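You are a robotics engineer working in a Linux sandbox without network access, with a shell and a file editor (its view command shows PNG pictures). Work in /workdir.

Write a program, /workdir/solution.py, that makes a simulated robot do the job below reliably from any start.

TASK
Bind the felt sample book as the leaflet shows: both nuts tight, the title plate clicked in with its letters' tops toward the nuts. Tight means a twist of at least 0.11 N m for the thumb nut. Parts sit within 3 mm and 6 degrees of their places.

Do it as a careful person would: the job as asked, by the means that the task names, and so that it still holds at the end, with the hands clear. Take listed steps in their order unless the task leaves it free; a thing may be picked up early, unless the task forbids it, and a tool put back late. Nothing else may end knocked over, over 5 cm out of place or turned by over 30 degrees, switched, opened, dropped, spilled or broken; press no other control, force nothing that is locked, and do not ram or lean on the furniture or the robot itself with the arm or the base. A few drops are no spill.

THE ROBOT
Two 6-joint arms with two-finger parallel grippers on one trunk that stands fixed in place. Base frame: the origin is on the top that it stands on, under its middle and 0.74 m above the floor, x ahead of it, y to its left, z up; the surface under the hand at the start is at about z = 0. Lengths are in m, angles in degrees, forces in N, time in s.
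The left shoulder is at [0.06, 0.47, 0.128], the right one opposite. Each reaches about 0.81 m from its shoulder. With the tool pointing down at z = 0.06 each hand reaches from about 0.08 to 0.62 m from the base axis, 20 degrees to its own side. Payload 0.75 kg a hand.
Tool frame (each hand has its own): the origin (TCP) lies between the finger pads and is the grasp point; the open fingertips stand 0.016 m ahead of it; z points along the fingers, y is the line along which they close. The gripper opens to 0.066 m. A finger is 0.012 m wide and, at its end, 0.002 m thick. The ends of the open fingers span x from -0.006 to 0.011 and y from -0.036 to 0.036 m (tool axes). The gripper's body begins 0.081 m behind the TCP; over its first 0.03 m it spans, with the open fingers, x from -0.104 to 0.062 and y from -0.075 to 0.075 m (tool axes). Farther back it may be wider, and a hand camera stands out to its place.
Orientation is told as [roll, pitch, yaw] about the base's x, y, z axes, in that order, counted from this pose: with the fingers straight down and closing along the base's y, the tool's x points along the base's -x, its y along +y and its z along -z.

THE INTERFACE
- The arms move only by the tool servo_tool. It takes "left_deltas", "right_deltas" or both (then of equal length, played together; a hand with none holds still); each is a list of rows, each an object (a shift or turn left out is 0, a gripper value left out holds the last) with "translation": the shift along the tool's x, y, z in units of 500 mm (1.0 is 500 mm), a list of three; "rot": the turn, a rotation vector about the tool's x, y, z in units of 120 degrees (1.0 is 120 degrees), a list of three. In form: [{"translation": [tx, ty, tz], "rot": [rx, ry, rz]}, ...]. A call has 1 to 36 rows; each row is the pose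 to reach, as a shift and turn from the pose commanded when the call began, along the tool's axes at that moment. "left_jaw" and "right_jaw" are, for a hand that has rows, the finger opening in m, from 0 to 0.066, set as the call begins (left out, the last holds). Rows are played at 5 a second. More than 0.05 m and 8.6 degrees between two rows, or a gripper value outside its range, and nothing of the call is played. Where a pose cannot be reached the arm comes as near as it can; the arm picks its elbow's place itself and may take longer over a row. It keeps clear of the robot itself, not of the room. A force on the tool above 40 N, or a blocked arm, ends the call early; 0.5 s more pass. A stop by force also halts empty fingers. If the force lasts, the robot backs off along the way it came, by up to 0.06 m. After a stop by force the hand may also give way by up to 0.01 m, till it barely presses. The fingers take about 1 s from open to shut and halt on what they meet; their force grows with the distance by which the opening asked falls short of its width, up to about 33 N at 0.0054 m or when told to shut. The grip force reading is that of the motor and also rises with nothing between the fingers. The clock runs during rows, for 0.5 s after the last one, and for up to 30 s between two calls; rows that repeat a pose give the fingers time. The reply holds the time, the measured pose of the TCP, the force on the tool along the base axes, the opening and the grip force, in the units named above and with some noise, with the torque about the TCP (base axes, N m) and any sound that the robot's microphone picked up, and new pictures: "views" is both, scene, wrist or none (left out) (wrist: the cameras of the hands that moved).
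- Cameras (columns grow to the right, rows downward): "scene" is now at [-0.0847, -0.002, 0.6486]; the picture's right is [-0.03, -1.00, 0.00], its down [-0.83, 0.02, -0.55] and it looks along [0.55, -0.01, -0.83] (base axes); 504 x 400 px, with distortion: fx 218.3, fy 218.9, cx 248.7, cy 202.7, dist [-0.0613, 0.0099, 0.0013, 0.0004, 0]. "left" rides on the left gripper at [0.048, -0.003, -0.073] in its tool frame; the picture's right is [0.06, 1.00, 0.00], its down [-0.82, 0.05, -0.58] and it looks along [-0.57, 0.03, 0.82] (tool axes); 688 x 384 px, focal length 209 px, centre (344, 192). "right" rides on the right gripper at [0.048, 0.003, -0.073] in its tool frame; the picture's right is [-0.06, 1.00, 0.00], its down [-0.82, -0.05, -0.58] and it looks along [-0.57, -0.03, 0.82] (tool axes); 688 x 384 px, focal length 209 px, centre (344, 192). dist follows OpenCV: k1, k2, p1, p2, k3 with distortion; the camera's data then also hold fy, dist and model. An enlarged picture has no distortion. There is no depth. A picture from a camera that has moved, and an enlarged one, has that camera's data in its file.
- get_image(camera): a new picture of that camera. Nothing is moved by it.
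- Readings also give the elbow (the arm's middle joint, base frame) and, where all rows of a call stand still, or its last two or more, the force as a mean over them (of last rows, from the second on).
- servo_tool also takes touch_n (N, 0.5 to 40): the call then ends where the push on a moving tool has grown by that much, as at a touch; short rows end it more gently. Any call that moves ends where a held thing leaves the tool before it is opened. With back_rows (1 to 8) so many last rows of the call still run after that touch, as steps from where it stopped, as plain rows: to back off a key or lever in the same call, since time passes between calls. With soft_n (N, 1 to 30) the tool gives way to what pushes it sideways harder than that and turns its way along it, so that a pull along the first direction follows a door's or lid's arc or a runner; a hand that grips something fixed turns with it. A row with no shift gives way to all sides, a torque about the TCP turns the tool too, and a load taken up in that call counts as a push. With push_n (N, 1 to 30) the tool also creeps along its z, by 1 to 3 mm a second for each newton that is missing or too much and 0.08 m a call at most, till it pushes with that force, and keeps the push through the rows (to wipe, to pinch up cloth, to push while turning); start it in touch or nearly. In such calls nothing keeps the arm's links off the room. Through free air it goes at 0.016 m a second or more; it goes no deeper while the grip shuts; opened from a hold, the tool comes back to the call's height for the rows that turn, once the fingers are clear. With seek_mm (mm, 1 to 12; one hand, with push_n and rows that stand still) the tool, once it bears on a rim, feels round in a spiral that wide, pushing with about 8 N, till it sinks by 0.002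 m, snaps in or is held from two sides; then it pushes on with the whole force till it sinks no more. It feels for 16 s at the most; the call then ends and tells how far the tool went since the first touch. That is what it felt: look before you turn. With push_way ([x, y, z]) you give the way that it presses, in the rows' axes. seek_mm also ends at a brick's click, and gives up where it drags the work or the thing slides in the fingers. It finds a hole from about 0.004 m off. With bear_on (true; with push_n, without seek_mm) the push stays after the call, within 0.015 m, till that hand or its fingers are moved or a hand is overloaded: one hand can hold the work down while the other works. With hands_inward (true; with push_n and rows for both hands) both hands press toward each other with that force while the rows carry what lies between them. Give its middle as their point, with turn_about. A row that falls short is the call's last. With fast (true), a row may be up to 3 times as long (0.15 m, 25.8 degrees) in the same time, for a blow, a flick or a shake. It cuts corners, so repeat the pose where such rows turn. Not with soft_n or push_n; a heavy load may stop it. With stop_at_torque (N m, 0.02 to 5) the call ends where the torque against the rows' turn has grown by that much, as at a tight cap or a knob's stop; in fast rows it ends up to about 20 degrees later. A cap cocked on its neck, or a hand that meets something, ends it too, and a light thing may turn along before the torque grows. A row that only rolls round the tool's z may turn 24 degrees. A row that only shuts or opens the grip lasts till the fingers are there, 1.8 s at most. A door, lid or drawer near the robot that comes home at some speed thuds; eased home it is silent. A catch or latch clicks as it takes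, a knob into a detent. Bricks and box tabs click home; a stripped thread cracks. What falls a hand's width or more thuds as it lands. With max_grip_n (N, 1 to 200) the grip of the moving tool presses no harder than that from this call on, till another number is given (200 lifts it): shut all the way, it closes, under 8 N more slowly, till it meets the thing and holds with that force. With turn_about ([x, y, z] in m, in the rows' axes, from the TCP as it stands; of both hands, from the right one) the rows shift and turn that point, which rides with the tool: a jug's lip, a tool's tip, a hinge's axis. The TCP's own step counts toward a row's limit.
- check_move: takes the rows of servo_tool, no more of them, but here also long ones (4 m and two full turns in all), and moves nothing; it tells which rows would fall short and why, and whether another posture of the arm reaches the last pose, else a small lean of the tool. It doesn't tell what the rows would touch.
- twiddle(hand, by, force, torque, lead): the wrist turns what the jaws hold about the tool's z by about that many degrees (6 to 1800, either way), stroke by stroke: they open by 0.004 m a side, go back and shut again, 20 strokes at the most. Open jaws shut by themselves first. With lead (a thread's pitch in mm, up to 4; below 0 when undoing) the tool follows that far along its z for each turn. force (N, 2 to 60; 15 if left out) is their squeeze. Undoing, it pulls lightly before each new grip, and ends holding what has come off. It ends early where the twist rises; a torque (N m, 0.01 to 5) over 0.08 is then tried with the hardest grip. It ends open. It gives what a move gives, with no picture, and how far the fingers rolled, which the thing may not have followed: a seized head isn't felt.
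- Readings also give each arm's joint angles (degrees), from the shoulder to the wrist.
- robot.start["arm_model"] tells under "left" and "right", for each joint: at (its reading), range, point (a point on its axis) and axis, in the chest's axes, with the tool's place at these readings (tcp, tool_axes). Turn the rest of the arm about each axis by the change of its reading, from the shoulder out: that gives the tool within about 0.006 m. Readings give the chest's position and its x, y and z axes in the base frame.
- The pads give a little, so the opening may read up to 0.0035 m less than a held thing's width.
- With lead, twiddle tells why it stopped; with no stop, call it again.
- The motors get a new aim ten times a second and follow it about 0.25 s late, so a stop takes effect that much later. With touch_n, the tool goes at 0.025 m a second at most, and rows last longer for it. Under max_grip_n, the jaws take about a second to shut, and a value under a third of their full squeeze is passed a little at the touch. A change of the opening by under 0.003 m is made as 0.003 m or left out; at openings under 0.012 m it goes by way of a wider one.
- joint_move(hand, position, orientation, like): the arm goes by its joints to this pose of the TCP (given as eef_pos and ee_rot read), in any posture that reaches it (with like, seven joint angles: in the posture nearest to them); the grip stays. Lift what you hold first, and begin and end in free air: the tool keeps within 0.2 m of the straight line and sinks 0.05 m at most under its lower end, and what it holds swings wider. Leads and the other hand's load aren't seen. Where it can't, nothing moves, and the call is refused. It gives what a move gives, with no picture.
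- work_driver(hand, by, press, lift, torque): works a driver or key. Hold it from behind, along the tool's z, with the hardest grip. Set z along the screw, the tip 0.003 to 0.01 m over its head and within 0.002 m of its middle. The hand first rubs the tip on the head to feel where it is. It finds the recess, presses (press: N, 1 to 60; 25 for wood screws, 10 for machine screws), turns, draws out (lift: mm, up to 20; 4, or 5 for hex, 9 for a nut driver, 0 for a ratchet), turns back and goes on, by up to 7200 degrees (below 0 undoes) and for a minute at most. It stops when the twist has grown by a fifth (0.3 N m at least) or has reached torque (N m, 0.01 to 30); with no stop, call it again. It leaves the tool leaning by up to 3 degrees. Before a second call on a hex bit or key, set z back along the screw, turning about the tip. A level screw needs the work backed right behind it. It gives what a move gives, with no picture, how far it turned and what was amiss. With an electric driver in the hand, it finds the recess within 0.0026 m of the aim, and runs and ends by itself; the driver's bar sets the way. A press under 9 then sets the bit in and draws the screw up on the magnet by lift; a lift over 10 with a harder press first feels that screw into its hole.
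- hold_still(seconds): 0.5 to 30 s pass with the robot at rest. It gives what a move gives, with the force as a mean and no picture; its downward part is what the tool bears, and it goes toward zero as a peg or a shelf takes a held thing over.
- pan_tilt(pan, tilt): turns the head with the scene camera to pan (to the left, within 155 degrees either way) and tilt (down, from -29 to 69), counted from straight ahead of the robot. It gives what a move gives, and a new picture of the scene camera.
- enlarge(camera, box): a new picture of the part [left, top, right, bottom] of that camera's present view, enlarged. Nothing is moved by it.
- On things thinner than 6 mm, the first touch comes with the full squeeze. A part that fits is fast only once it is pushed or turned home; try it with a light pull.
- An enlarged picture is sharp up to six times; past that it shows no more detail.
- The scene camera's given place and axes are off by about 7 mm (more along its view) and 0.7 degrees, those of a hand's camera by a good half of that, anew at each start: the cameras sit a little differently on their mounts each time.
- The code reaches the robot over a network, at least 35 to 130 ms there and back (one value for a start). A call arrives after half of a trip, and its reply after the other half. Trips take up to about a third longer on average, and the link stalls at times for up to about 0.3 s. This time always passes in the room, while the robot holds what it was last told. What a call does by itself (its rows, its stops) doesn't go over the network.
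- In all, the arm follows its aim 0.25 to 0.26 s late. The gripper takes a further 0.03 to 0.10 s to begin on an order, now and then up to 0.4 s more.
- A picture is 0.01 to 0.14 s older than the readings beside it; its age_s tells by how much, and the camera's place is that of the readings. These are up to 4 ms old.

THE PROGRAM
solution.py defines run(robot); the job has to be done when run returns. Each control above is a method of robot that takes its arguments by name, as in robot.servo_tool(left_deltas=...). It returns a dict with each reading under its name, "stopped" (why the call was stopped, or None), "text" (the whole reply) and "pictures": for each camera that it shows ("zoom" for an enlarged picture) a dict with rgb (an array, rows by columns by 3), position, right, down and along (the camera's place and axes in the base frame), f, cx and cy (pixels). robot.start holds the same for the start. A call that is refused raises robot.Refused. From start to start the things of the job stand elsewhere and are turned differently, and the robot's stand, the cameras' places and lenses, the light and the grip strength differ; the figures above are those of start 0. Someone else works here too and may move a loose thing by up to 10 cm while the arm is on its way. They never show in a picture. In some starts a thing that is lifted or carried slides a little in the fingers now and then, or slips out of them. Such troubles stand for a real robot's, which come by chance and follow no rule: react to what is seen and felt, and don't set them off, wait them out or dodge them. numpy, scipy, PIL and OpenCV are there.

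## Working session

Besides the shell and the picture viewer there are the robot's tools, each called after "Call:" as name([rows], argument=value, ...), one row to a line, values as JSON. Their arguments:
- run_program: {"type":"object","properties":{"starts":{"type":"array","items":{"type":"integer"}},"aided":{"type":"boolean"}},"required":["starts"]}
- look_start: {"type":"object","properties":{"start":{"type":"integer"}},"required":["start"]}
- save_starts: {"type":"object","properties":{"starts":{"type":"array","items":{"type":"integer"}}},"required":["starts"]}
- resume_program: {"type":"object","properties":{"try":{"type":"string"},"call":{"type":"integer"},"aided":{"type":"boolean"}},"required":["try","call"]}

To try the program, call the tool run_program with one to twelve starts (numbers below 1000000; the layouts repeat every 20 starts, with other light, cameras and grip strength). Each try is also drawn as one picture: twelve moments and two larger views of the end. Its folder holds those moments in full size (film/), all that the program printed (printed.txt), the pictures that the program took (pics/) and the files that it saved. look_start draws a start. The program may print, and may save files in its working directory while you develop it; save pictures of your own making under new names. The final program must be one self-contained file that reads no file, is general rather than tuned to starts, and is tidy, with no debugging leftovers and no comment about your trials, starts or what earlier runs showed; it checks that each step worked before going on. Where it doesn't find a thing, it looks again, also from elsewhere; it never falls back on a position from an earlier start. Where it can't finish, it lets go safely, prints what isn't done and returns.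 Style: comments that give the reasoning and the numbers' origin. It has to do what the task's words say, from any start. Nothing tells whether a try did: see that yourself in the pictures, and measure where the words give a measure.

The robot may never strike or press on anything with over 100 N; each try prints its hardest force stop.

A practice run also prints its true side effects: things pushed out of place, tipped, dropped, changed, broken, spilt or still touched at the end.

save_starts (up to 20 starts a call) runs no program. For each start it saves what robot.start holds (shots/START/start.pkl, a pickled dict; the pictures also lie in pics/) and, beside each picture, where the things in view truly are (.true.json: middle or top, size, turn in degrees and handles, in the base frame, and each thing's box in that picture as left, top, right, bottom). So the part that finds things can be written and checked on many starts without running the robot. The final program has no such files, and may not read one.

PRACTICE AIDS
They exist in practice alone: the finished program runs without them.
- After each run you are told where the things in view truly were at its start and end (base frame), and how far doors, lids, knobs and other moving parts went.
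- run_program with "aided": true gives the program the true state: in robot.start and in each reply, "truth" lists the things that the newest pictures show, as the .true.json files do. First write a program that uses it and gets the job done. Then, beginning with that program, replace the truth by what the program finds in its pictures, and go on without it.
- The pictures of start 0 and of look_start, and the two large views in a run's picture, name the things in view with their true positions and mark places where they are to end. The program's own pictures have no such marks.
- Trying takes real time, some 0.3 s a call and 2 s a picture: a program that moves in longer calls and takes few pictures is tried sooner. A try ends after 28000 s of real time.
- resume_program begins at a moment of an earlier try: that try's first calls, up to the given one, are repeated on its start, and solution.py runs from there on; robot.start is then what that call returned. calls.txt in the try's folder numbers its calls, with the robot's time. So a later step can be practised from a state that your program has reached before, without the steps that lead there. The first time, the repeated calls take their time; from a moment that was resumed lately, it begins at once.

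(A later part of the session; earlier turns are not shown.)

```bash
cd /workdir && sed -n 272,560p src/d_job.py
```

```text
        upright = abs(axis[2]) > np.cos(10 * DEG)
        for height, lean, arm, spin in product((0, 1.5, 3, 4.5), leans, self.by_nearness(nut.T), SPINS):
            across = spin @ unit(np.cross(UP, middle - arm.points[0] if upright else axis))
            if abs(across @ axis) < np.sin(11 * DEG):
                rot = pointing(across, lean * DEG)
                end = middle + (3.5 * rot[:, 2] + height * (UP - 0.8 * np.sign(lean) * rot[:, 0])) * MM
                yield arm, inverse(nut.T) @ pose(rot, end - rot @ PAD)

    def choose(self, part, grips, goals):
        """The first grip that suits both where the part lies and one of its goals, with that goal."""
        for arm, grip in grips:
            if self.can_be(arm, part.T @ grip, part):
                for goal in goals(arm, grip):
                    if self.can_be(arm, goal @ grip, part):
                        return arm, grip, goal
        return None

    def pick(self, arm, part, grip, rough=False):
        """Stop 15 mm above the part and look again, as someone may have moved it meanwhile; then grip it."""
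        self.travel(arm, raised(part.T @ grip, 0.015 + np.ptp(part.corners()[:, 2])), jaw=gape(part))
        part.spread = at_least(part.spread, spread_of([1, 1, 0.15], [0.1, 0.1, 1]))
        if part not in self.look(arm).found:
            raise Setback("it is not where it was")
        self.close_on(arm, part, grip, rough)

    def close_on(self, arm, part, grip, rough=False):
        """Go down to a grip and shut. The opening has to match the part's width."""
        tool = part.T @ grip
        arm.move(raised(tool, 0.008), pace=8 * MM)
        arm.settle(tool, np.eye(4), leeway_of([1.2, 1.2, 0.7], [1.5, 1, 1]), touching=rough)
        if rough or part in self.kit.pages and not self.is_clear(raised(tool, -2 * MM), part):
            # A thin edge is only caught with the finger ends on the ground. Fingers that slope
            # have to sink by up to 7 mm as they close, and the arm gives about 1 mm a newton.
            arm.nudge(raised(tool, -2 * MM), np.eye(4), leeway_of([1.2, 1.2, 0.7], 1.5), touching=True)
            arm.press(1 + 8 * abs(tool[2, 1]), rows=2)
        arm.hold(1, jaw=0)
        print("  shut", arm.opening, inverse(part.T) @ arm.tool()[:, 3] / MM)  #D
        narrowest = 0.5 * MM if rough else part.width - 4 * MM  # the pads give by up to 3.5 mm
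        if not narrowest < arm.opening < part.width + 1.5 * MM:
            part.misses += 1
            raise Setback("the fingers missed it")
        arm.held, arm.grip, arm.taken_from = part, inverse(arm.tool()) @ part.T, arm.tool()
        arm.grip[1, 3] -= apply(arm.grip, part.middle)[1]  # the fingers centre it
        part.rides, part.misses = CAMERA, 0

    def take(self, part, goal):
        """Pick up a flat part in a grip that suits a goal (back cover's axes), or move it to a better place."""
        plan = part.misses < 2 and self.choose(part, self.flat_grips(part), lambda arm, grip: [self.kit.back.T @ goal])
        if not plan:
            moved = part.misses % 2 == 0 and self.lay_out(part) or self.rake(part)
            raise Setback("it lay badly and has been moved" if moved else "no grip reaches it")
        arm, grip, _ = plan
        self.pick(arm, part, grip)
        return arm

    def lay_out(self, part):
        """Take a part as it comes and let it down on free rails, face up and as level as the hand's lean allows."""
        def goals(arm, grip):
            for slope, height, home, heading in product(range(0, 70, 12), (2, 9, 16), free, (0, np.pi)):
                rot = turn(UP * heading) @ turn([0, -side * slope * DEG, 0])
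                lowest = ((part.shape() - part.middle) @ rot[2]).min()
                goal = home @ pose(rot, (height * MM - lowest) * UP - rot @ part.middle)
                if abs((goal @ grip)[2, 1]) < np.sin(40 * DEG):
                    yield goal

        side = np.copysign(1, part.T[2, 0])  # of its upper edge
        free = [other.home for other in self.kit.pages if other is part or other.rides is self.kit.back]
        free.sort(key=lambda home: np.linalg.norm(gap(home, part.T)[:3]))
        plan = self.choose(part, self.rough_grips(part), goals)
        if plan:
            arm, grip, goal = plan
            print("  lay out", np.arctan2(part.T[2, 0], part.T[2, 2]) / DEG, arm.side, (part.T @ grip)[2, :3], (goal @ grip)[2, :3], goal[:3, 3] / MM)  #D
            self.pick(arm, part, grip, rough=True)
            if arm.opening < part.width / 2:  # the lower finger has ridden over a steep edge: the pads hold its faces
                rot = turn([0, side * np.arccos(abs(grip[2, 1])), 0]) @ grip[:3, :3]
                grip = pose(rot, [part.middle[0] - side * part.width / 2, grip[1, 3], 0])
                goal = next((goal for goal in goals(arm, grip) if self.can_be(arm, goal @ grip, part)), None)
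                if goal is None:
                    raise Setback("there is no room to lay it down")
                print("  swept", (goal @ grip)[2, :3], goal[:3, 3] / MM)  #D
            self.put_down(arm, goal @ grip)
        return bool(plan)

    def rake(self, part):
        """Move a part to where it lies level, with room for the fingers: push its edge, or else drag its face.

        The edge of a part that leans would duck under the fingers. On its face they go down the slope,
        where the felt's or the frame's edge catches them, and on along the ground. They slip by about 8 mm.
        """
        middle, ground = apply(part.T, part.middle), part.corners()[:, 2].min()
        across = unit(np.cross(part.T[:3, 1], UP))
        level = pose(np.column_stack([across, np.cross(UP, across), UP]), [*middle[:2], ground + 1 * MM])
        for distance, side in product((0.02, 0.03, 0.045), (1, -1)):
            moved = Thing(part.name, part.solids, level @ pose(at=[side * distance, 0, 0] - part.middle))
            if (all(clearance(moved, thing) > 0 for thing in self.kit.things() if thing is not part)
                    and self.is_clear(moved.T @ pose(crosswise(1), part.middle), part)):
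                way, sloping = side * across, side * part.T[:3, 0]
                edge = middle - sloping * part.width / 2 - 0.003 * way
                face = middle - sloping * part.width / 4 + part.rise * part.T[:3, 2]
                foot = face + sloping * min(distance, 0.75 * part.width)
                end = np.r_[(face + way * (distance + 0.008))[:2], min(foot[2], ground + part.rise)]
                if (sloping[2] > -np.sin(15 * DEG) and self.shove(part, way, edge, edge + way * (distance + 0.003))
                        or self.shove(part, way, face, foot, end, bear=3)):
                    part.misses = 0
                    return True
        return False

    def shove(self, part, facing, *points, bear=1.5):
        """Lead shut fingers through these points to push a part, with their flat back toward `facing`."""
        for tilt, lean, arm, side in product((0, 14, -14, 28, -28), (0, 15), self.by_nearness(part.T), (1, -1)):
            rot = turn(np.cross(UP, facing) * tilt * DEG) @ pointing(side * facing, lean * DEG)
            tool, *path = [pose(rot, point - rot @ PAD + END_RADIUS * np.sin(lean * DEG) * UP) for point in points]
            if arm.reaches(tool) and arm.reaches(path[-1]) and self.is_clear(raised(tool, 1.5 * MM), part, shut=True):
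                self.travel(arm, raised(tool, 0.02), jaw=0)
                self.look(arm)
                arm.move(raised(tool, 0.006), pace=8 * MM)
                arm.settle(tool, np.eye(4), leeway_of([0.8, 0.8, 1], 3), tries=8, touching=True)
                arm.move(*path, pace=3 * MM, touching=True, bear=bear)
                print("  shoved", part.name, tilt, lean, *[p / MM for p in points], gap(arm.tool(), path[-1])[:3] / MM, arm.reply[f"{arm.side}_force"])  #D
                back_off = pose(at=-0.002 * unit(points[-1] - points[0]))
                arm.move(raised(back_off @ arm.tool(), 0.02), pace=8 * MM, touching=True)
                return True
        return False

    def book_shows(self, arm, spread):
        """Whether a picture finds the book within this spread. A nut is round, and doesn't tell how it is turned."""
        back = self.kit.back
        self.kit.disturb()
        back.spread = spread
        found = self.look(arm, back.corners()).found
        return any(back in (thing, thing.rides) for thing in found if thing not in self.kit.nuts)

    def find_book(self):
        """Look for the book all over the board. If it shows nowhere, a fallen page hides it where it was."""
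        book = self.kit.book()
        was = book.T
        for part in (book, self.kit.back):
            part.lose()
        try:
            self.find(book)
        finally:
            self.kit.back.T = was if book.T is None else book.T

    def nest_book(self):
        """A mishap can drag the book onto the 3 mm high corners of its nest or beyond: lift it back in."""
        back, nest, self.book_checked = self.kit.back, self.kit.nest, True
        for lifts in range(6):
            arm, back.T = self.hover(back.home[:3, 3], 0.09), nest
            if arm is None or not lifts and self.book_shows(arm, IN_NEST) and self.kit.nested():
                return
            shows = [self.book_shows(arm, spread_of([doubt, doubt, 1], [1, 2, 0.7 * doubt])) for doubt in (7, 2)]
            if shows[-1]:
                back.T = level_pose([*back.T[:2, 3], BOARD_TOP], np.arctan2(back.T[1, 0], back.T[0, 0]))
            else:
                back.T = nest
                self.find_book()
            print("  nest", shows, gap(back.T, nest) / leeway_of(1, 1))  #D
            self.kit.disturb()
            plan = self.choose(back, self.flat_grips(back), lambda arm, grip: [nest])
            if plan is None or self.kit.nested():
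                return
            arm, grip, _ = plan
            self.travel(arm, raised(back.T @ grip, 0.045), jaw=WIDE_OPEN)
            self.close_on(arm, back, grip)
            arm.move(raised(arm.tool(), 0.02), raised(nest, 0.02) @ inverse(arm.grip), pace=4 * MM)
            back.T = arm.tool() @ arm.grip
            self.book_shows(arm, IN_NEST)  # this tells how it sits in the fingers
            arm.move(raised(nest, 0.009) @ inverse(arm.grip), pace=4 * MM)
            aligned = leeway_of([0.35, 0.35, 1], [0.6, 1.5, 0.25])
            arm.settle(raised(nest, 0.006), arm.grip, aligned, tries=20)
            arm.nudge(nest, arm.grip, aligned, touching=True)
            # It may have landed on a corner again; rubbed round in a small circle, it drops in.
            circle = [pose(at=3 * MM * spin[0]) for spin in turn(np.outer(np.arange(8), UP) * 60 * DEG)] + [np.eye(4)]
            arm.move(*[shift @ nest @ inverse(arm.grip) for shift in circle], pace=2 * MM, touching=True, bear=2)
            self.release(arm)

    def release(self, arm, rise=0.04):
        """Open by 3.5 mm a side, more than the hand strays as it rises, and draw straight up."""
        part, arm.held = arm.held, None
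        part.T, part.rides = arm.tool() @ arm.grip, None
        if part in self.kit.spacers:  # so much would push the felt that stands 3 mm beside it: get above that first
            arm.hold(2, jaw=part.width + 0.002)
            arm.move(raised(arm.tool(), 0.005), touching=True)
        arm.hold(2, jaw=part.width + 0.007)
        arm.move(raised(arm.tool(), rise), pace=12 * MM)

    def put_down(self, arm, tool):
        """Let the held part go from 1 mm above a tool pose."""
        self.travel(arm, raised(tool, 0.01))
        arm.move(raised(tool, 0.004), pace=4 * MM)
        arm.settle(raised(tool, 0.001), np.eye(4), leeway_of([3, 3, 1], 2), touching=True)
        self.release(arm)

    def look_at_held(self, arm):
        """Find the held part and the book in one picture, so that the camera's own error drops out."""
        part = arm.held
        part.T = arm.tool() @ arm.grip
        self.kit.disturb()
        was = self.kit.back.T, arm.grip  #D
        found = part in self.look(arm, (part if part in self.kit.pages else self.kit.cover).corners()).found
        print("   back moved", gap(self.kit.back.T, was[0]) / leeway_of(1, 1), "grip", gap(arm.grip, was[1]) / leeway_of(1, 1))  #D
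        if not found:
            raise Setback("it is not in the fingers as it should be")

    def offset(self, arm, place):
        """How far the held part is from a place in the back cover's axes."""
        return gap(arm.tool() @ arm.grip, self.kit.back.T @ place)

    def engage(self, arm, entry, beside, aligned, sink=-0.005, under=-0.002):
        """Lower the held part to `sink` above an entry (back cover's axes); it has to be seen `under` that height.

        It first waits `beside` the entry, where it does not hide it from the camera. Then it is brought
        within the leeway `aligned` just above it, and goes down. If it lands short, it rises and tries anew.
        """
        def over(height, aside):
            return arm.arched(self.kit.back.T @ pose(at=aside) @ entry, height)

        def show(what):  #D
            print("  ", what, self.offset(arm, entry) / leeway_of(1, 1), arm.reply[f"{arm.side}_force"])  #D
#D
        self.travel(arm, over(0.015, beside) @ inverse(arm.grip))
        if not (self.book_checked or self.book_shows(arm, IN_NEST) or self.book_shows(arm, JOLTED)):
            raise Setback("the book is not where it was")
        for k in range(6):
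            aside = 0.6 * MM * spiral(k)  # the pictures may be a millimetre off
            arm.move(over(0.007, beside) @ inverse(arm.grip), pace=8 * MM)
            self.look_at_held(arm)
            show("beside")  #D
            arm.move(over(0.004, aside) @ inverse(arm.grip), pace=8 * MM)
            arm.settle(over(0.0025, aside), arm.grip, aligned, tries=25)
            show("aligned")  #D
            for _ in range(3):  # a step down lands within about 1.5 mm
                arm.nudge(over(sink, aside), arm.grip, aligned * [0.9, 0.9, 1.7, 2.5, 2, 0.9], touching=True)
                show("engaged")  #D
                if self.offset(arm, entry)[2] < sink + 0.0025:
                    break
            if self.offset(arm, entry)[2] < under:
                self.look_at_held(arm)
                show("seen")  #D
                if self.offset(arm, entry)[2] < under:
                    return
            touched = arm.tool()
            arm.move(raised(touched, 0.008), touching=True)
            if arm.held in self.kit.nuts and not self.book_shows(arm, IN_NEST):
                show("bitten")  #D
                return arm.move(touched, pace=4 * MM, touching=True)  # it has bitten after all, and lifts the book
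        raise Setback("it does not go on")

    def check_seat(self, part):
        """The part has to show in its seat, and the cover not 2 mm above it, where the posts widen."""
        for spread in (IN_NEST, JOLTED):
            self.kit.bind(part)
            self.kit.back.spread = spread
            if part is self.kit.cover:
                part.spread = at_least(part.spread, spread_of([0.1, 0.1, 3], [2, 2, 0.1]))
            view = self.look(self.working, self.kit.back.corners())
            if part in view.found:
                break
        share, off = presence(view, view.things, part), gap(part.T, self.kit.back.T @ part.seat)
        print("  lies", part in view.found, f"{share:.2f}", off / leeway_of(1, 1))  #D
        if share < 0.6 or part is self.kit.cover and off[2] > 0.7 * MM:  # most of its face has to show its colour
            part.rides = None
            raise Setback("it does not lie in its seat")

    # ------------------------------------------------------------ the pages

    def add_page(self, page):
        """Thread a leaf, a spacer or the front cover onto the posts."""
        if self.kit.hangs(page) and not page.misses:  # a grip on it would tip the book
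            page.misses = 1
            spine = apply(page.T, [0.003, 0, page.rise])
            self.shove(page, self.kit.back.T[:3, 0], spine + 0.003 * UP, spine - 0.008 * UP, bear=0)
            raise Setback("it hung on the posts")
        if self.kit.seated(page):  # it may have fallen into place
            with suppress(Setback):
                return self.check_seat(page)
        tips = pose(at=POST_TOP * UP)
        arm = self.take(page, raised(tips, 0.002))
        beside = np.array([-0.01 - page.width / 4, 0, 0])  # a wider page hides more of the book's spine
        # Half a millimetre of play; 0.35 degrees of yaw take half of that at the holes, 40 mm out.
        self.engage(arm, tips, beside, leeway_of([0.45, 0.45, 1.2], [0.8, 1.5, 0.35]))
        self.slide_down(arm, page, tips)
        self.release(arm)
        self.check_seat(page)

    def slide_down(self, arm, page, tips):
        """Lead a page down the posts. Off centre, it catches where they widen, and is then tried a little aside.

        It is let go 2.5 mm above its seat, where the fingers are clear of the felt under it.
```

```bash
cd /workdir && sed -n 1,300p src/a_vision.py
```

```text
"""Bind the felt sample book.

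The leaflet's order is: on the back cover's two posts go the green, blue, red, yellow and pink
leaf, each with a spacer on it, then the front cover, the two thumb nuts and the title plate.

The holes leave half a millimetre of play, while the arms' readings are off by millimetres and
degrees. So the program keeps a solid model of the kit and fits its edges to the hand cameras'
pictures. Each picture tells where the parts are, how one sits in the fingers, and how far off
the arm reads. No part is gripped before a picture has shown it, and none counts as placed before
a picture shows it in its seat. A step that fails raises Setback; the part is then sought anew.

Poses are 4 x 4 matrices in the base frame, in metres. A step is a shift and a rotation vector,
and a spread is the covariance of a step.
"""

from contextlib import suppress
from functools import lru_cache
from itertools import product

import cv2
import numpy as np
from scipy.linalg import block_diag
from scipy.ndimage import gaussian_filter1d
from scipy.optimize import lsq_linear
from scipy.spatial import ConvexHull
from scipy.spatial.transform import Rotation

MM = 0.001
DEG = np.pi / 180
UP = np.array([0.0, 0.0, 1.0])
CAMERA = "camera"  # what the fingers and a held part ride on


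# ---------------------------------------------------------------- poses

def pose(rot=None, at=(0, 0, 0)):
    T = np.eye(4)
    if rot is not None:
        T[:3, :3] = rot
    T[:3, 3] = at
    return T


def turn(vector):
    return Rotation.from_rotvec(vector).as_matrix()


def turn_vector(rot):
    return Rotation.from_matrix(rot).as_rotvec()


def inverse(T):
    return pose(T[:3, :3].T, -T[:3, :3].T @ T[:3, 3])


def apply(T, points):
    return np.asarray(points) @ T[:3, :3].T + T[:3, 3]


def unit(v):
    return v / np.maximum(np.linalg.norm(v, axis=-1, keepdims=True), 1e-12)


def nudged(T, step):
    """T shifted by step[:3] and turned by step[3:] about its own origin (outer axes)."""
    return pose(turn(step[3:]) @ T[:3, :3], T[:3, 3] + step[:3])


def gap(goal, now):
    """The step for which nudged(now, step) is goal."""
    return np.r_[goal[:3, 3] - now[:3, 3], turn_vector(goal[:3, :3] @ now[:3, :3].T)]


def level_pose(at, yaw):
    return pose(turn(UP * yaw), at)


def raised(T, height):
    return pose(T[:3, :3], T[:3, 3] + height * UP)


# ---------------------------------------------------------------- shapes

class Solid:
    """A convex piece of one colour, in mm; colour None only hides what is behind it.

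    A flat piece may have upright holes, each given as (x, y, radius).
    """

    def __init__(self, corners, colour, edges=True, holes=()):
        self.corners = np.array(corners, float) * MM
        self.colour = None if colour is None else np.array(colour, float)
        self.holes = np.array(holes, float) * MM
        hull = ConvexHull(self.corners)
        self.planes, face = np.unique(hull.equations.round(7), axis=0, return_inverse=True)
        face = face.ravel()
        found = []  # each edge: its two corners and the two faces that meet in it
        for i, (triangle, neighbours) in enumerate(zip(hull.simplices, hull.neighbors)):
            for k, j in enumerate(neighbours):
                if edges and colour is not None and face[i] < face[j]:
                    found.append([*np.delete(triangle, k), face[i], face[j]])
        faces = self.planes[:, 2].argmin(), self.planes[:, 2].argmax()
        for x, y, radius in self.holes:
            for z in (self.corners[:, 2].min(), self.corners[:, 2].max()):
                found += [[len(self.corners) + k, len(self.corners) + (k + 1) % 24, *faces] for k in range(24)]
                self.corners = np.vstack([self.corners, ring(x, y, z, radius, 24)])
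        self.edges = np.array(found, int).reshape(-1, 4)


def ring(x, y, z, radius, sides):
    angles = np.arange(sides) * 2 * np.pi / sides
    return np.c_[x + radius * np.cos(angles), y + radius * np.sin(angles), np.full(sides, z)]


def box(xs, ys, zs, colour, **more):
    return Solid([(x, y, z) for x in xs for y in ys for z in zs], colour, **more)


def drum(x, y, profile, colour, sides=16, **more):
    """An upright round piece; profile lists (radius, height)."""
    return Solid(np.vstack([ring(x, y, z, r, sides) for r, z in profile]), colour, **more)


def spread_of(shift, turning):
    """Covariance of a step, from standard deviations in mm and degrees (one each, or three)."""
    return np.diag(np.r_[np.broadcast_to(shift, 3) * MM, np.broadcast_to(turning, 3) * DEG] ** 2)


def leeway_of(shift, turning):
    """The size of a step, from mm and degrees (one each, or three)."""
    return np.sqrt(np.diag(spread_of(shift, turning)))


def turned_spread(spread, rot):
    both = block_diag(rot, rot)
    return both @ spread @ both.T


def at_least(spread, least):
    """The spread, widened wherever it is narrower than a diagonal one."""
    scale = np.sqrt(np.outer(np.diag(least), np.diag(least)))
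    values, vectors = np.linalg.eigh(spread / scale)
    return (vectors * np.maximum(values, 1)) @ vectors.T * scale


class Thing:
    """Solids at a pose T that is known within `spread`.

    A thing that rides on another, or on the CAMERA, goes with it, and its spread counts from there.
    """

    def __init__(self, name, solids, T, spread=None, rides=None):
        self.name, self.solids, self.T, self.spread, self.rides = name, solids, T, spread, rides

    def shape(self):
        return np.vstack([solid.corners for solid in self.solids])

    def corners(self):
        return apply(self.T, self.shape())


# ---------------------------------------------------------------- pictures

OPPONENTS = np.array([[1, -1, 0], [0.55, 0.55, -1.1]], np.float32)  # red against green, yellow against blue


def tones(rgb):
    """Log brightness and two hue ratios. A shadow changes the first and leaves the others."""
    light = rgb.mean(-1, keepdims=True) + 20  # 20 grey levels keep the grain of dark parts from counting
    return np.concatenate([np.log(light), rgb @ OPPONENTS.T / light], -1)


def contrasts(profiles):
    """The steps in brightness and hue along colour profiles, relative to each one's mean brightness."""
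    steps = np.diff(profiles, axis=1) / (profiles.mean((1, 2), keepdims=True) + 20)
    return np.concatenate([steps.mean(-1, keepdims=True), steps @ OPPONENTS.T], -1)


class View:
    """A picture, its lens, and T, where the camera is believed to be (x right, y down)."""

    def __init__(self, picture, T):
        rgb = np.ascontiguousarray(picture["rgb"])
        self.f, self.centre = picture["f"], np.array([picture["cx"], picture["cy"]]) - 0.5
        if "dist" in picture:
            K = np.array([[self.f, 0, self.centre[0]], [0, picture["fy"], self.centre[1]], [0, 0, 1]])
            plain = np.array([[self.f, 0, self.centre[0]], [0, self.f, self.centre[1]], [0, 0, 1]])
            rgb = cv2.undistort(rgb, K, np.array(picture["dist"], float), None, plain)
        self.rgb, self.T = rgb.astype(np.float32), T
        self.size = np.array(rgb.shape[1::-1])
        self.blurred = {}

    def smooth(self, scale):
        if scale not in self.blurred:
            self.blurred[scale] = cv2.GaussianBlur(self.rgb, (0, 0), 0.7 * scale)
        return self.blurred[scale]

    def project(self, points):
        local = apply(inverse(self.T), points)
        return local[..., :2] / np.maximum(local[..., 2:], 1e-6) * self.f + self.centre

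    def rays(self, pixels):
        flat = (np.asarray(pixels, float) - self.centre) / self.f
        return np.concatenate([flat, np.ones_like(flat[..., :1])], -1) @ self.T[:3, :3].T

    def on_level(self, pixels, z):
        """The points at height z that these pixels show."""
        rays = self.rays(pixels)
        return self.T[:3, 3] + rays * (z - self.T[2, 3]) / rays[..., 2:]

    def blur(self, thing):
        """By how many pixels a thing's edges may be off."""
        size = np.linalg.norm(thing.corners() - thing.T[:3, 3], axis=1).mean()
        variance = np.linalg.eigvalsh(thing.spread[:3, :3] + thing.spread[3:, 3:] * size ** 2)[-1]
        return self.f * np.sqrt(variance) / np.linalg.norm(thing.T[:3, 3] - self.T[:3, 3])

    def holds(self, pixels, margin=0):
        return np.all((pixels >= margin) & (pixels <= self.size - 1 - margin), axis=-1)


def camera_pose(picture):
    axes = np.column_stack([picture["right"], picture["down"], picture["along"]])
    return pose(Rotation.from_matrix(axes).as_matrix(), picture["position"])


def sample(image, pixels):
    """Interpolated colours at any array of pixels, folded into rows as remap limits a map's width."""
    flat = np.asarray(pixels, np.float32).reshape(-1, 2)
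    rows = -(-len(flat) // 1000)
    padded = np.zeros((rows * 1000, 2), np.float32)
    padded[:len(flat)] = flat
    out = cv2.remap(image, padded.reshape(rows, 1000, 2), None, cv2.INTER_LINEAR,
                    borderMode=cv2.BORDER_REPLICATE)
    return out.reshape(rows * 1000, -1)[:len(flat)].reshape(*np.shape(pixels)[:-1], -1)


def render(view, things, pixels):
    """Colour, depth and index of the thing that the model shows at these pixels.

    The colour is NaN where it is unknown: on the robot and beyond the model.
    """
    shape = pixels.shape[:-1]
    pixels = pixels.reshape(-1, 2)
    rays = view.rays(pixels)
    depth = np.full(len(rays), np.inf)
    colour = np.full((len(rays), 3), np.nan)
    owner = np.full(len(rays), -1)
    u, v = pixels.T.copy()
    for index, thing in enumerate(things):
        to_camera = inverse(view.T) @ thing.T
        eye = apply(inverse(thing.T), view.T[:3, 3])
        for solid in thing.solids:
            local = apply(to_camera, solid.corners)
            if local[:, 2].max() < 0.005:
                continue
            flat = local[:, :2] / np.maximum(local[:, 2:], 1e-4) * view.f + view.centre
            low, high = flat.min(0), flat.max(0)
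            near = np.flatnonzero((u >= low[0]) & (u <= high[0]) & (v >= low[1]) & (v <= high[1]))
            if not len(near):
                continue
            normals = solid.planes[:, :3] @ thing.T[:3, :3].T
            slope = rays[near] @ normals.T
            with np.errstate(divide="ignore", invalid="ignore"):
                t = -(solid.planes[:, :3] @ eye + solid.planes[:, 3]) / slope
            entries = np.where(slope < 0, t, -np.inf)
            face = entries.argmax(1)
            enter = entries.max(1)
            leave = np.where(slope > 0, t, np.inf).min(1)
            hit = (enter < leave) & (enter > 0) & (enter < depth[near])
            # Light comes from above: upright faces show about two thirds as bright.
            shade = 0.65 + 0.35 * np.clip(normals[face, 2], 0, 1)
            for x, y, radius in solid.holes:
                way = (rays[near] @ thing.T[:3, :3])[:, :2]
                enters, leaves = (np.linalg.norm(eye[:2] + way * d[:, None] - [x, y], axis=1) < radius
                                  for d in (enter, leave))
                hit &= ~(enters & leaves)
                shade[enters], enter[enters] = 0.7, leave[enters]  # the hole's wall
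            near = near[hit]
            depth[near], owner[near] = enter[hit], index
            colour[near] = np.nan if solid.colour is None else shade[hit, None] * solid.colour
    return colour.reshape(*shape, 3), depth.reshape(shape), owner.reshape(shape)


def outline(view, thing, spacing):
    """Points on the outlines of a thing's solids and their edges' directions, in its own axes."""
    eye = apply(inverse(thing.T), view.T[:3, 3])
    starts, ends = [], []
    for solid in thing.solids:
        facing = solid.planes[:, :3] @ eye + solid.planes[:, 3] > 0
        edges = solid.edges[facing[solid.edges[:, 2]] != facing[solid.edges[:, 3]]]
        starts.append(solid.corners[edges[:, 0]])
        ends.append(solid.corners[edges[:, 1]])
    starts, ends = np.concatenate(starts), np.concatenate(ends)
    # Cut every edge into 1 mm bits, then keep one bit for each `spacing` pixels.
    counts = np.ceil(np.linalg.norm(ends - starts, axis=1) / MM).astype(int)
    edge = np.repeat(np.arange(len(counts)), counts)
    share = (np.arange(len(edge)) - np.repeat(np.cumsum(counts) - counts, counts) + 0.5) / counts[edge]
    bit = (ends - starts)[edge] / counts[edge, None]
    points = starts[edge] + share[:, None] * (ends - starts)[edge]
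    pixels = view.project(apply(thing.T, points))
```

```bash
cd /workdir && sed -n 300,571p src/a_vision.py
```

```text
    pixels = view.project(apply(thing.T, points))
    length = np.linalg.norm(view.project(apply(thing.T, points + bit)) - pixels, axis=1)
    length = np.where(view.holds(pixels, 2), np.minimum(length, spacing), 0)
    keep = np.diff(np.floor(np.cumsum(length) / spacing), prepend=0) > 0
    return points[keep], unit(bit[keep])


class Edges:
    """The model's edges, looked for in a picture.

    Across each edge the model's colour profile is slid along the picture's, so that
    neighbouring edges and side faces are allowed for. Steps are scale / 2 pixels, and
    score holds the correlation for up to reach * scale pixels either way.
    """

    def __init__(self, view, things, wanted, scale, reach):
        self.view, self.step, self.slide = view, scale / 2, int(2 * reach)
        parts = [(things[i].T, i, *outline(view, things[i], 3.5 + 1.5 * scale)) for i in wanted]
        index = np.concatenate([np.full(len(points), i) for _, i, points, _ in parts])
        world = np.concatenate([apply(T, points) for T, _, points, _ in parts])
        ahead = np.concatenate([apply(T, points + along * 1e-4) for T, _, points, along in parts])
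        pixels = view.project(world)
        tangent = unit(view.project(ahead) - pixels)
        normal = tangent[:, ::-1] * [1, -1]

        def across(steps, sideways=0.0):
            return (pixels + sideways * tangent)[:, None] + steps[:, None] * normal[:, None]

        half = 8
        steps = (np.arange(-half, half) + 0.5) * self.step
        # The two profiles beside a point differ at corners, where an edge has no one normal.
        colour = render(view, things, np.stack([across(steps, -1.2), across(steps, 1.2)]))[0]
        depth = render(view, things, across(np.array([-0.02, 0.02])))[1].min(1)
        model = tones(colour.mean(0))
        jump = model[:, half] - model[:, half - 1]
        # An edge is of use where it is in view, not hidden, away from corners, and has contrast.
        use = (np.isfinite(model).all((1, 2)) & view.holds(across(steps[[0, -1]])).all(1)
               & (depth > apply(inverse(view.T), world)[:, 2] - 0.7 * MM)
               & (np.abs(colour[0] - colour[1]).max(2).mean(1) < 6)
               & (np.linalg.norm(jump, axis=1) > 0.12))
        pixels, tangent, normal, jump = pixels[use], tangent[use], normal[use], jump[use]
        self.index, self.points, self.normal = index[use], world[use], normal
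        self.pixels = pixels  #D
        self.score, self.met = np.zeros((len(pixels), 2 * self.slide + 1)), np.zeros(len(pixels), bool)
        if not len(pixels):
            return
        # Where the hue changes, brightness gets little say, as shadows lie beside most parts.
        say = np.ones_like(jump)[:, None]
        say[:, 0, 0] = np.clip(1.1 - 3 * np.linalg.norm(jump[:, 1:], axis=1), 0.3, 1)
        # The model is blurred as much as the lens and the smoothing blur the picture.
        model = contrasts(gaussian_filter1d(colour.mean(0)[use], 1.9, axis=1, mode="nearest")) * say
        steps = (np.arange(-half - self.slide, half + self.slide) + 0.5) * self.step
        seen = np.mean([sample(view.smooth(scale), across(steps, s)) for s in (-1.5, 0, 1.5)], axis=0)
        window = np.hanning(2 * half + 1)[1:-1]
        seen = np.lib.stride_tricks.sliding_window_view(contrasts(seen) * say, len(window), axis=1)
        power = np.einsum("nwc,nwc,w->n", model, model, window)[:, None]
        # The added power keeps faint grain from correlating as well as a real edge.
        self.score = np.einsum("nscw,nwc,w->ns", seen, model, window) / np.sqrt(
            power * (np.einsum("nscw,nscw,w->ns", seen, seen, window) + 0.04 * power))

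    def slopes(self, about):
        """How far each edge moves across itself (pixels) for a step of its thing about a point."""
        local = apply(inverse(self.view.T), self.points)
        flat = local[:, :2] / local[:, 2:]
        shift = np.c_[self.normal, -np.sum(self.normal * flat, axis=1)] * self.view.f / local[:, 2:]
        shift = shift @ self.view.T[:3, :3].T
        return np.c_[shift, np.cross(self.points - about, shift)]

    def vote(self, slopes, mean, spread):
        """The step, from a normal prior, that most edges agree with (cross-entropy search)."""
        random = np.random.default_rng(0)
        gain = np.pad(np.clip(self.score - 0.5, 0, None), ((0, 0), (1, 1)))
        rows = np.arange(len(gain))
        stiffness = np.linalg.inv(spread)
        best, cloud = mean[None], spread
        for count in (1500, 500, 500, 300, 300, 300):
            tries = best[random.integers(len(best), size=count)]
            tries = np.vstack([best, tries + random.standard_normal((count, 6)) @ np.linalg.cholesky(cloud).T])
            columns = np.rint(tries @ slopes.T / self.step).astype(int) + self.slide + 1
            worth = gain[rows, columns.clip(0, gain.shape[1] - 1)].sum(1)
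            worth -= 0.5 * np.einsum("ni,ij,nj->n", tries - mean, stiffness, tries - mean)
            best = tries[np.argsort(-worth)[:25]]
            cloud = 0.4 * np.cov(best.T) + 0.1 * cloud
        return best[0]

    def peaks(self, expected):
        """Each edge's offset (pixels) and correlation at its best peak near the expected offset."""
        offsets = np.arange(-self.slide, self.slide + 1) * self.step
        near = self.score - ((offsets - expected[:, None]) / (12 * self.step)) ** 2
        inner = self.score[:, 1:-1]
        summit = (inner >= self.score[:, :-2]) & (inner >= self.score[:, 2:])
        best = np.where(summit, near[:, 1:-1], -9).argmax(1) + 1
        rows = np.arange(len(best))
        before, peak, after = (self.score[rows, best + k] for k in (-1, 0, 1))
        fine = np.clip(0.5 * (after - before) / np.maximum(2 * peak - before - after, 1e-6), -1, 1)
        return offsets[best] + fine * self.step, np.where(summit[rows, best - 1], peak, 0)

    def bear_out(self, index, T, share):
        """Whether this share of a thing's edges is met, and about a third of those that run either way.

        A long thing that has moved along itself still has its sides where they were.
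        """
        own = self.index == index
        ends = np.abs(self.slopes(T[:3, 3])[:, :3] @ T[:3, :2]).argmax(1) == 1
        return (self.met[own].sum() >= max(12, share * own.sum())
                and all(3 * self.met[some].sum() + 8 >= some.sum() for some in (own & ends, own & ~ends)))


def fit(view, things, free, levels, camera=None, marks=()):
    """Move the free things, and the camera if its spread is given, onto the picture's edges.

    marks are things that stay put and tell where the camera is. levels lists (scale, reach)
    from coarse to fine. Returns the last edges, with how well each was met, and the
    covariance that is left (the camera's block first).
    """
    blocks = ([] if camera is None else [view]) + free
    stiffness = np.linalg.inv(block_diag(*[camera if b is view else b.spread for b in blocks]))
    believed = [b.T.copy() for b in blocks]
    riders = [[t for t in things if t.rides == (CAMERA if b is view else b)] for b in blocks]
    # A step of the camera moves all that does not ride on it, the other way.
    sways = np.array([[(t is b or t in own) - (b is view) for t in things] for b, own in zip(blocks, riders)])
    wanted = [i for i, t in enumerate(things) if t in free or t in marks or t.rides in free and t.spread is not None]
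    for scale, reach in levels:
        edges = Edges(view, things, wanted, scale, reach)
        slopes = np.hstack([edges.slopes(b.T[:3, 3]) * sway[edges.index, None] for b, sway in zip(blocks, sways)])
        mean = np.concatenate([gap(T, b.T) for T, b in zip(believed, blocks)])
        wide = len(blocks) == 1 and reach > 4
        step = edges.vote(slopes, mean, np.linalg.inv(stiffness)) if wide else 0 * mean
        for k in range(8):  # reweighted least squares, ever less tolerant of edges that disagree
            if k % 3 == 0:
                offsets, peak = edges.peaks(slopes @ step)
            miss = offsets - slopes @ step
            noise = scale * max(0.4, 0.7 ** k * reach / 4)
            # Neighbouring points share their errors, so four of them count as one.
            weight = np.clip((peak - 0.55) / 0.25, 0, 1) / (1 + (miss / noise / 2) ** 2) ** 2 / noise ** 2 / 4
            information = slopes.T @ (slopes * weight[:, None]) + stiffness
            step = np.linalg.solve(information, slopes.T @ (weight * offsets) + stiffness @ mean)
        before = [b.T for b in blocks]
        for b, own in zip(blocks, step.reshape(-1, 6)):
            b.T = nudged(b.T, own)
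        for b, T, own in zip(blocks, before, riders):
            carry = b.T @ inverse(T)
            believed = [carry @ was if other in own else was for was, other in zip(believed, blocks)]
            for thing in own:
                thing.T = carry @ thing.T
    edges.miss, edges.peak, edges.offsets = offsets - slopes @ step, peak, offsets  #D
    # An edge is met if its profile explains half the variance (0.7 squared), about a pixel from its place.
    edges.met = (peak > 0.7) & (np.abs(offsets - slopes @ step) < 1.2 * scale)
    return edges, np.linalg.inv(information)


def coarse_levels(blur):
    """The levels that catch edges lying off by a standard deviation of `blur` pixels."""
    scale = np.clip(blur / 4, 1, 6)
    return [] if blur < 2 else [(scale, 10)] + [(scale / 2, 4)] * int(scale > 2)


def from_above(centre, pixel, side):
    """An empty, square view straight down on a point from far up, x to the right."""
    return View({"rgb": np.zeros((side, side, 3)), "f": 5 / pixel, "cx": side / 2, "cy": side / 2},
                pose(np.diag([1.0, -1.0, -1.0]), centre + 5 * UP))


def all_pixels(view):
    return np.stack(np.meshgrid(*map(np.arange, view.size)), -1).astype(float)


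def unlike(seen, colour):
    """How badly tones match a colour, up to 9. Brightness counts least, as shadows change it."""
    return np.minimum(np.sum(((seen - tones(colour)) / [0.35, 0.13, 0.2]) ** 2, axis=-1), 9)


def true_tones(view, things, pixels):
    """The picture's tones at these pixels, with its exposure and colour cast taken out."""
    grid = all_pixels(view)[::8, ::8]
    ratio = render(view, things, grid)[0] / (sample(view.rgb, grid) + 1)
    known = np.isfinite(ratio[..., 0])
    return tones((sample(view.rgb, pixels) + 1) * (np.median(ratio[known], axis=0) if known.any() else 1))


def presence(view, things, thing):
    """The share of a thing's visible face that looks more like it than like what lies behind it."""
    flat = view.project(thing.corners())
    pixels = np.stack(np.meshgrid(*np.linspace(flat.min(0), flat.max(0), 60).T), -1).reshape(-1, 2)
    pixels = pixels[view.holds(pixels)]
    own, _, owner = render(view, things, pixels)
    behind = render(view, [t for t in things if t is not thing], pixels)[0]
    telling = (owner == things.index(thing)) & (unlike(tones(own), behind) > 2)
    if telling.sum() < 30:
        return 0.0
    seen = true_tones(view, things, pixels[telling])
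    return np.mean(unlike(seen, own[telling]) < unlike(seen, behind[telling]))


def dark_shift(view, points, span):
    """The shift, up to span each way, that lays these points nearest to the outline of what is dark."""
    dark = cv2.threshold(view.smooth(1).mean(-1).astype(np.uint8), 0, 1, cv2.THRESH_OTSU)[1]
    distance = sum(cv2.distanceTransform(side, cv2.DIST_L2, 3) for side in (dark, 1 - dark))
    shifts = np.stack(np.meshgrid(*[np.linspace(-span, span, 25)] * 3), -1).reshape(-1, 1, 3)
    return shifts[sample(distance, view.project(points + shifts)).mean((1, 2)).argmin(), 0]


def likely_places(view, others, part, near, allowed):
    """Where the part, laid flat, would explain the picture better than the other things do.

    Gives up to three (point that its middle is seen against, yaw), the best first.
    """
    pixel = 1.5 * MM
    ground = from_above(near, pixel, 340)  # half a metre square, about what a hand's camera takes in
    points = ground.on_level(all_pixels(ground), near[2])
    pixels = view.project(points)
    expected = render(view, others, pixels)[0]
    usable = view.holds(pixels) & np.isfinite(expected[..., 0]) & allowed(points)
    seen = true_tones(view, others, pixels)
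    misfit = np.nan_to_num(unlike(seen, expected))
    sketch = from_above(part.middle, pixel, 101)  # holds the longest part
    pattern = render(sketch, [Thing("", part.solids, np.eye(4))], all_pixels(sketch))[0]
    colours = np.unique([solid.colour for solid in part.solids], axis=0)
    gains = [((misfit - unlike(seen, colour)) * usable).astype(np.float32) for colour in colours]
    masks = [np.isclose(pattern, colour, atol=1).all(-1).astype(np.float32) for colour in colours]
    yaws = np.arange(0, 360, part.yaw_step)
    scores = np.array([sum(cv2.filter2D(gain, -1, cv2.warpAffine(mask, turning, mask.shape))
                           for gain, mask in zip(gains, masks))
                       for turning in (cv2.getRotationMatrix2D(tuple(sketch.centre), yaw, 1) for yaw in yaws.tolist())])
    best, found = scores.max(0) / np.sum(masks) * allowed(points), []
    while len(found) < 3 and best.max() > 1.2:  # of 9 at most: a faint likeness is worth a closer look
        row, column = np.unravel_index(best.argmax(), best.shape)
        found.append((points[row, column], yaws[scores[:, row, column].argmax()] * DEG))
        best[np.linalg.norm(points - points[row, column], axis=-1) < 0.8 * part.width] = 0
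    return found


def ways_to_lie(view, others, part, place, yaw):
    """The poses in which the part could rest where it is seen, each as (worth, pose, spread)."""
    own = part.shape() - part.middle
    xs, ys, _ = np.linspace(own.min(0), own.max(0), 30).T
    footprint = view.project(place + np.array([(x, y, 0) for x in xs for y in ys]) @ turn(UP * yaw).T)
    behind = view.T[2, 3] + view.rays(footprint)[:, 2] * render(view, others, footprint)[1]
    # It rests on the lowest or the highest of what is under it; a rail takes up a twentieth of a page.
    floors = np.unique(np.percentile(np.clip(behind, 0, 0.05), [10, 96], method="nearest").round(3))
    ways = []
    for (worth, tilt, spread), heading, floor in product(part.postures, part.look_alike, floors):
        rot = turn(UP * (yaw + heading)) @ turn(tilt)
        at = view.on_level(view.project(place), floor - (own @ rot[2]).min())
        ways.append((worth, pose(rot, at - rot @ part.middle), spread))
    return ways


def weigh(view, others, part, ways):
    """Fit each way to a picture, and keep those within 35 edges (a side of a part) of the best.

    Edges that are met add to a way's worth and missed ones take from it.
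    """
    weighed = []
    for worth, T, spread in ways:
        trial = Thing(part.name, part.solids, T, spread)
        edges, after = fit(view, others + [trial], [trial], coarse_levels(view.blur(trial)) + [(1.5, 3), (1, 3)])
        # The next picture's camera is itself a little off.
        weighed.append((worth + 2 * edges.met.sum() - len(edges.met), trial.T,
                        np.diag(np.minimum(np.diag(spread), np.diag(after + spread_of(1, 2))))))
    weighed.sort(key=lambda way: -way[0])
    return [way for way in weighed if way[0] > weighed[0][0] - 35]


def clearance(one, other):
    """A lower bound for the distance between two things, from their solids' face planes."""
    def gaps(thing, facing):
        corners = apply(inverse(thing.T) @ facing.T, facing.shape())
        firsts = np.cumsum([0] + [len(solid.corners) for solid in facing.solids[:-1]])
        return np.array([np.minimum.reduceat(corners @ solid.planes[:, :3].T + solid.planes[:, 3], firsts).max(1)
                         for solid in thing.solids])
    return np.maximum(gaps(one, other), gaps(other, one).T).min()
```

```bash
cd /workdir && cat src/b_kit.py
```

```text
# ---------------------------------------------------------------- the kit
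# Sizes (mm) and colours were measured in close pictures of the kit. The board's axes:
# x away from the robot, y to the left, origin on the table under its middle. A part with
# holes has its origin on its underside, midway between the holes.
# The rails and the nest are fixed to the board, so once that is found they tell where to look
# first for each part. A part that does not show there is sought all over the board.

TABLE, BOARD, RIM, WOOD = (130, 130, 126), (78, 78, 76), (42, 38, 36), (108, 82, 54)
CARD, STRIP, BRASS, BLACK = (132, 131, 124), (96, 76, 52), (105, 76, 16), (20, 20, 20)
FELTS = {"green": (34, 82, 34), "blue": (28, 50, 112), "red": (112, 28, 26),
         "yellow": (140, 108, 18), "pink": (130, 72, 86)}  # in the leaflet's order
LEAF_RAILS = [(-72, 175), (108, -175), (108, 175), (-72, -175), (18, 175)]
COVER_RAILS = (18, -175)
SPACER_RAILS = [(-90, 335), (0, 335), (90, 335), (-90, -335), (0, -335)]
HOLES = [(0, 40, 3.3), (0, -40, 3.3)]  # x, y and radius
BOARD_TOP, RAIL_TOP, POST_TOP = 12 * MM, 20 * MM, 42 * MM  # the posts from the back's underside
RESTING = spread_of([0.3, 0.3, 0.15], [0.1, 0.1, 0.15])  # how far a thing at rest may be off
IN_NEST = spread_of([0.7, 0.7, 0.1], [0.1, 0.1, 0.6])  # the back cover has 1 mm of play
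JOLTED = spread_of([2, 1, 0.1], [0.1, 0.1, 0.8])  # an opening finger can push it right across that


class Part(Thing):
    """A thing to be handled. T is None while it is lost, and `last` is where it was last known.

    It is gripped across `width` at `middle`, with the fingers' lowest corner `bite` below
    its underside, and it adds `rise` to the stack.
    """

    play = spread_of([0.35, 0.35, 0.4], [0.2, 0.6, 0.35])  # 6 mm holes on 5 mm posts
    near_seat = 3 * MM  # the task's tolerance
    yaw_step, look_alike = 4, (0, np.pi)  # a search's step in degrees, and the headings that it confuses
    # How it may lie, as (head start in edges met, tilt, spread): flat is the likeliest.
    postures = [(10, np.zeros(3), spread_of([3, 3, 0.2], [0.2, 0.2, 3]))] + [
        (0, np.array([x, y, 0]) * DEG, spread_of(5, [6, 10, 4]))
        for x, y in [*product((0, -14, 14), (0, -25, 25)), (0, -50), (0, 50), (0, -75), (0, 75)]]

    def __init__(self, name, solids, T, middle, width, rise, bite=1.7):
        super().__init__(name, solids, T, RESTING)
        self.middle, self.width, self.rise, self.bite = np.array(middle) * MM, width * MM, rise * MM, bite * MM
        self.last, self.home = T[:3, 3], T @ pose(at=self.middle)  # home: on its rails
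        self.seat = None  # its place in the back cover's axes
        self.misses = 0  # how often in a row the fingers failed to get it

    def lose(self):
        if self.T is not None:
            self.T, self.last, self.rides = None, self.T[:3, 3], None


class Nut(Part):
    """A thumb nut: round, 18 mm wide and 13 mm high. It may stand either way up, lie on its side or lean."""

    play = spread_of([0.15, 0.15, 1], 0.5)
    near_seat = 8 * MM  # beside the post it would lie farther off; on it, it must never be lifted
    yaw_step, look_alike = 360, (0,)
    postures = [(5, np.array([tilt, 0, 0]), spread_of([3, 3, 0.2], 0.2)) for tilt in (0, np.pi)] + [
        (0, np.array([np.cos(way), np.sin(way), 0]) * tilt * DEG, spread_of([3, 3, 1], 12))
        for tilt in (90, 55, 135) for way in np.arange(10) * np.pi / 5]

    def __init__(self, near):
        super().__init__("thumb nut", nut_solids(), near, (0, 0, 8.1), 18, 13)
        self.lose()  # the nuts have no fixed place


def board_solids():
    """The table, the board with its rim, each part's rails, two pegs and the nest."""
    solids = [box((-600, 600), (-900, 900), (-10, 0), TABLE, edges=False),
              box((-140, 140), (-415, 415), (0, 12), RIM),
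              box((-136, 136), (-415, 415), (11, 12.5), BOARD),
              box((141, 400), (-260, 260), (0, 0.5), 0.6 * np.array(TABLE), edges=False)]  # in the leaflet's shade
    for s in (-1, 1):
        for x, y in SPACER_RAILS:
            solids.append(box((x - 14, x + 14), (y + s * 46, y + s * 54), (12, 20), WOOD))
        for x, y in LEAF_RAILS + [COVER_RAILS]:
            solids.append(box((x - 34.5, x - 8.5), (y + s * 41, y + s * 49), (12, 20), WOOD))
        solids.append(box((86, 114), (s * 12, s * 20), (12, 20), WOOD))
        solids.append(drum(35, s * 40, [(2, 12), (2, 19)], 0.8 * np.array(WOOD), sides=12))
        for t in (-1, 1):  # the corners of the nest
            solids.append(box((t * 28.3 - 60, t * 36 - 60), (s * 55.7, s * 77), (12, 15), WOOD))
            solids.append(box((t * 14.7 - 60, t * 36 - 60), (s * 69.3, s * 77), (12, 15), WOOD))
    return solids


def leaflet_solids():
    """The leaflet leans back just behind the board. It stands loose, so no hand may touch it."""
    return [Solid([(x, y, z) for x, z in ((162, 0), (172, 0), (358, 266), (348, 266)) for y in (-230, 230)],
                  TABLE, edges=False)]


def leaf_solids(number, felt):
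    """The card, its felt, and its tab, which steps along the edge from leaf to leaf."""
    return [box((-44, 8), (-57, 65), (0, 2), CARD, holes=HOLES),
            box((-40.8, -11.1), (-52.8, 61), (1.5, 4.6), felt),
            box((8 - 10.4 * number, -2.4 - 10.4 * number), (-68, -57), (0, 2), felt, edges=False)]


def cover_solids():
    """The front cover with the brass frame that takes the title plate."""
    frame = [box((-27 + s * 10.4, -27 + s * 12.1), (-28.3, 36.3), (2, 5), BRASS) for s in (-1, 1)]
    frame += [box((-39.1, -14.9), (4 + s * 30.5, 4 + s * 32.3), (2, 5), BRASS) for s in (-1, 1)]
    return [box((-44, 8), (-57, 65), (0, 3), (20, 54, 52), holes=HOLES)] + frame


def back_solids():
    posts = [drum(0, y, [(2.5, 4), (2.5, 40.9), (1.6, 42)], BRASS) for _, y, _ in HOLES]
    return [box((-46, 10), (-69, 69), (0, 4.8), (34, 36, 42))] + posts


def nut_solids():
    """Collar, cone, knurled head and top, and the bore's two dark mouths. The head mirrors the dark ground."""
    return [drum(0, 0, [(6.2, 0), (6.2, 2)], BRASS),
            drum(0, 0, [(6.2, 1.8), (8.9, 3.8)], BRASS, sides=24),
            drum(0, 0, [(8.9, 3.8), (8.9, 11.9)], 0.75 * np.array(BRASS), sides=24),
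            drum(0, 0, [(8.9, 11.9), (7.7, 13)], BRASS, sides=24),
            *[drum(0, 0, [(r, z - 0.03), (r, z + 0.03)], (40, 28, 8)) for r, z in ((3.5, 0), (2.7, 13))]]


def finger_solids(opening):
    """The fingers, from the middle of their ends: true to shape for 20 mm, masked beyond."""
    solids = []
    for s in (-1, 1):
        def level(z, xs, ys):
            return [(x, s * (opening / MM / 2 + y), z) for x in xs for y in ys]
        solids += [Solid(level(0, (-1.25, 8.85), (0, 1.55)) + level(-20, (-8.8, 12.6), (2.1, 10.6)), BLACK),
                   Solid(level(-15, (-7.7, 12.3), (1, 9)) + level(-80, (-37, 25), (5, 42)), None),
                   Solid(level(-58, (-19, 28), (16, 110)) + level(-85, (-19, 28), (16, 110)), None)]
    return solids


@lru_cache
def hand_solids(narrow, wide):
    """The room that the hand takes while its fingers go between two openings, with 1.5 mm to spare."""
    solids = [box((-104, 62), (-75, 75), (-127, -97), None), box((-45, 45), (-45, 45), (-230, -127), None),
              box((28, 67), (-25, 25), (-110, -76), None)]  # body, wrist and camera
    for s in (-1, 1):
        def level(z, xs, thickness):
            return [(x, s * y, z) for x in xs for y in (narrow / MM / 2, wide / MM / 2 + thickness)]
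        solids += [Solid(level(0, (-2.7, 10.3), 3) + level(-20, (-10.3, 14.1), 12), None),
                   Solid(level(-20, (-10.3, 14.1), 12) + level(-85, (-38, 28), 43), None)]
    return solids


class Kit:
    """Everything on the board, where it is believed to be."""

    def __init__(self, T):
        def at(x, y, z=RAIL_TOP / MM):
            return T @ pose(at=np.array([x, y, z]) * MM)
        self.board = Thing("board", board_solids(), T)
        self.leaflet = Thing("leaflet", leaflet_solids(), T)
        self.back = Part("back cover", back_solids(), at(-42, 0, 12), (-18, 0, 0), 56, 5, bite=-1)
        self.nest = self.back.T
        self.pages = []  # bottom to top, as the leaflet shows them
        for number, (colour, felt) in enumerate(FELTS.items()):
            self.pages += [
                Part(f"{colour} leaf", leaf_solids(number, felt), at(*LEAF_RAILS[number]), (-18, 0, 0), 52, 2),
                Part(f"spacer {number + 1}", [box((-8, 8), (-57, 57), (0, 2.9), STRIP, holes=HOLES)],
                     at(*SPACER_RAILS[number]), (0, 0, 0), 16, 3)]
        self.spacers = self.pages[1::2]
        self.cover = Part("front cover", cover_solids(), at(*COVER_RAILS), (-18, 0, 0), 52, 3, bite=0.4)
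        self.pages.append(self.cover)
        for page, height in zip(self.pages, np.cumsum([part.rise for part in [self.back, *self.pages]])):
            page.seat = pose(at=height * UP)
        self.plate = Part("title plate", [box((-10.3, 10.3), (-30.5, 30.5), (0, 5.3), (135, 135, 132))],
                          at(100, 0), (0, 0, 0), 20, 6, bite=-1.8)
        self.plate.seat = self.cover.seat @ pose(at=np.array([-27, 4, 3]) * MM)
        self.nuts = [Nut(at(60, 0)), Nut(at(60, 0))]

    def things(self):
        """All whose place is known."""
        things = (self.board, self.leaflet, self.back, *self.pages, self.plate, *self.nuts)
        return [t for t in things if t.T is not None and (t.rides is not self.back or self.back.T is not None)]

    def bound(self):
        return [t for t in self.things() if t.rides is self.back]

    def book(self):
        """The back cover and what is bound to it as one part, with its middle on its top."""
        solids = [Solid(apply(part.seat, solid.corners) / MM, solid.colour,
                        edges=len(solid.edges) > 0 and part.spread is not None)
                  for part in self.bound() for solid in part.solids]
        height = sum(part.rise for part in self.bound() if part in self.pages) + self.back.rise
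        return Part("book", self.back.solids + solids, self.back.T, (-18, 0, height / MM), 56, 0)

    def nested(self, error=1.5 * MM):
        """Whether the book is in its nest, allowing for 1 mm of play there and for the pictures' error."""
        return np.abs(self.back.corners() - apply(self.nest, self.back.shape())).max() < 1 * MM + error

    def seated(self, part):
        """Whether the part lies in its seat, in any way round that has the same shape."""
        if part.seat is None:
            return False
        there = apply(self.back.T @ part.seat, part.shape())
        return np.linalg.norm(part.corners()[:, None] - there, axis=2).min(1).max() < part.near_seat

    def hangs(self, page):
        """Whether a page is jammed aslant with both holes on the posts."""
        holes = np.array(HOLES) * [MM, MM, 0]
        there = apply(inverse(self.back.T) @ page.T, holes)
        return page.T[2, 2] < np.cos(8 * DEG) and np.abs(np.abs(there) - np.abs(holes))[:, :2].max() < 2.5 * MM

    def bind(self, part):
        """From now on the part is taken to lie in its seat and to move with the back cover."""
        part.T, part.rides = self.back.T @ part.seat, self.back
        self.disturb()

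    def disturb(self):
        """After a touch the book may stand anywhere in its play, and its upper parts in theirs."""
        self.back.spread = IN_NEST
        buried = [t for t in self.bound() if t in self.pages][:-2]  # too little of these shows to fit them
        for part in self.bound():
            part.T, part.spread = self.back.T @ part.seat, None if part in buried else part.play

    def within(self, points):
        """The space where parts are sought: the board and the table around it, up to the leaflet."""
        local = apply(inverse(self.board.T), points)
        return (local[..., 0] > -0.26) & (local[..., 0] < 0.172) & (np.abs(local[..., 1]) < 0.5)
```

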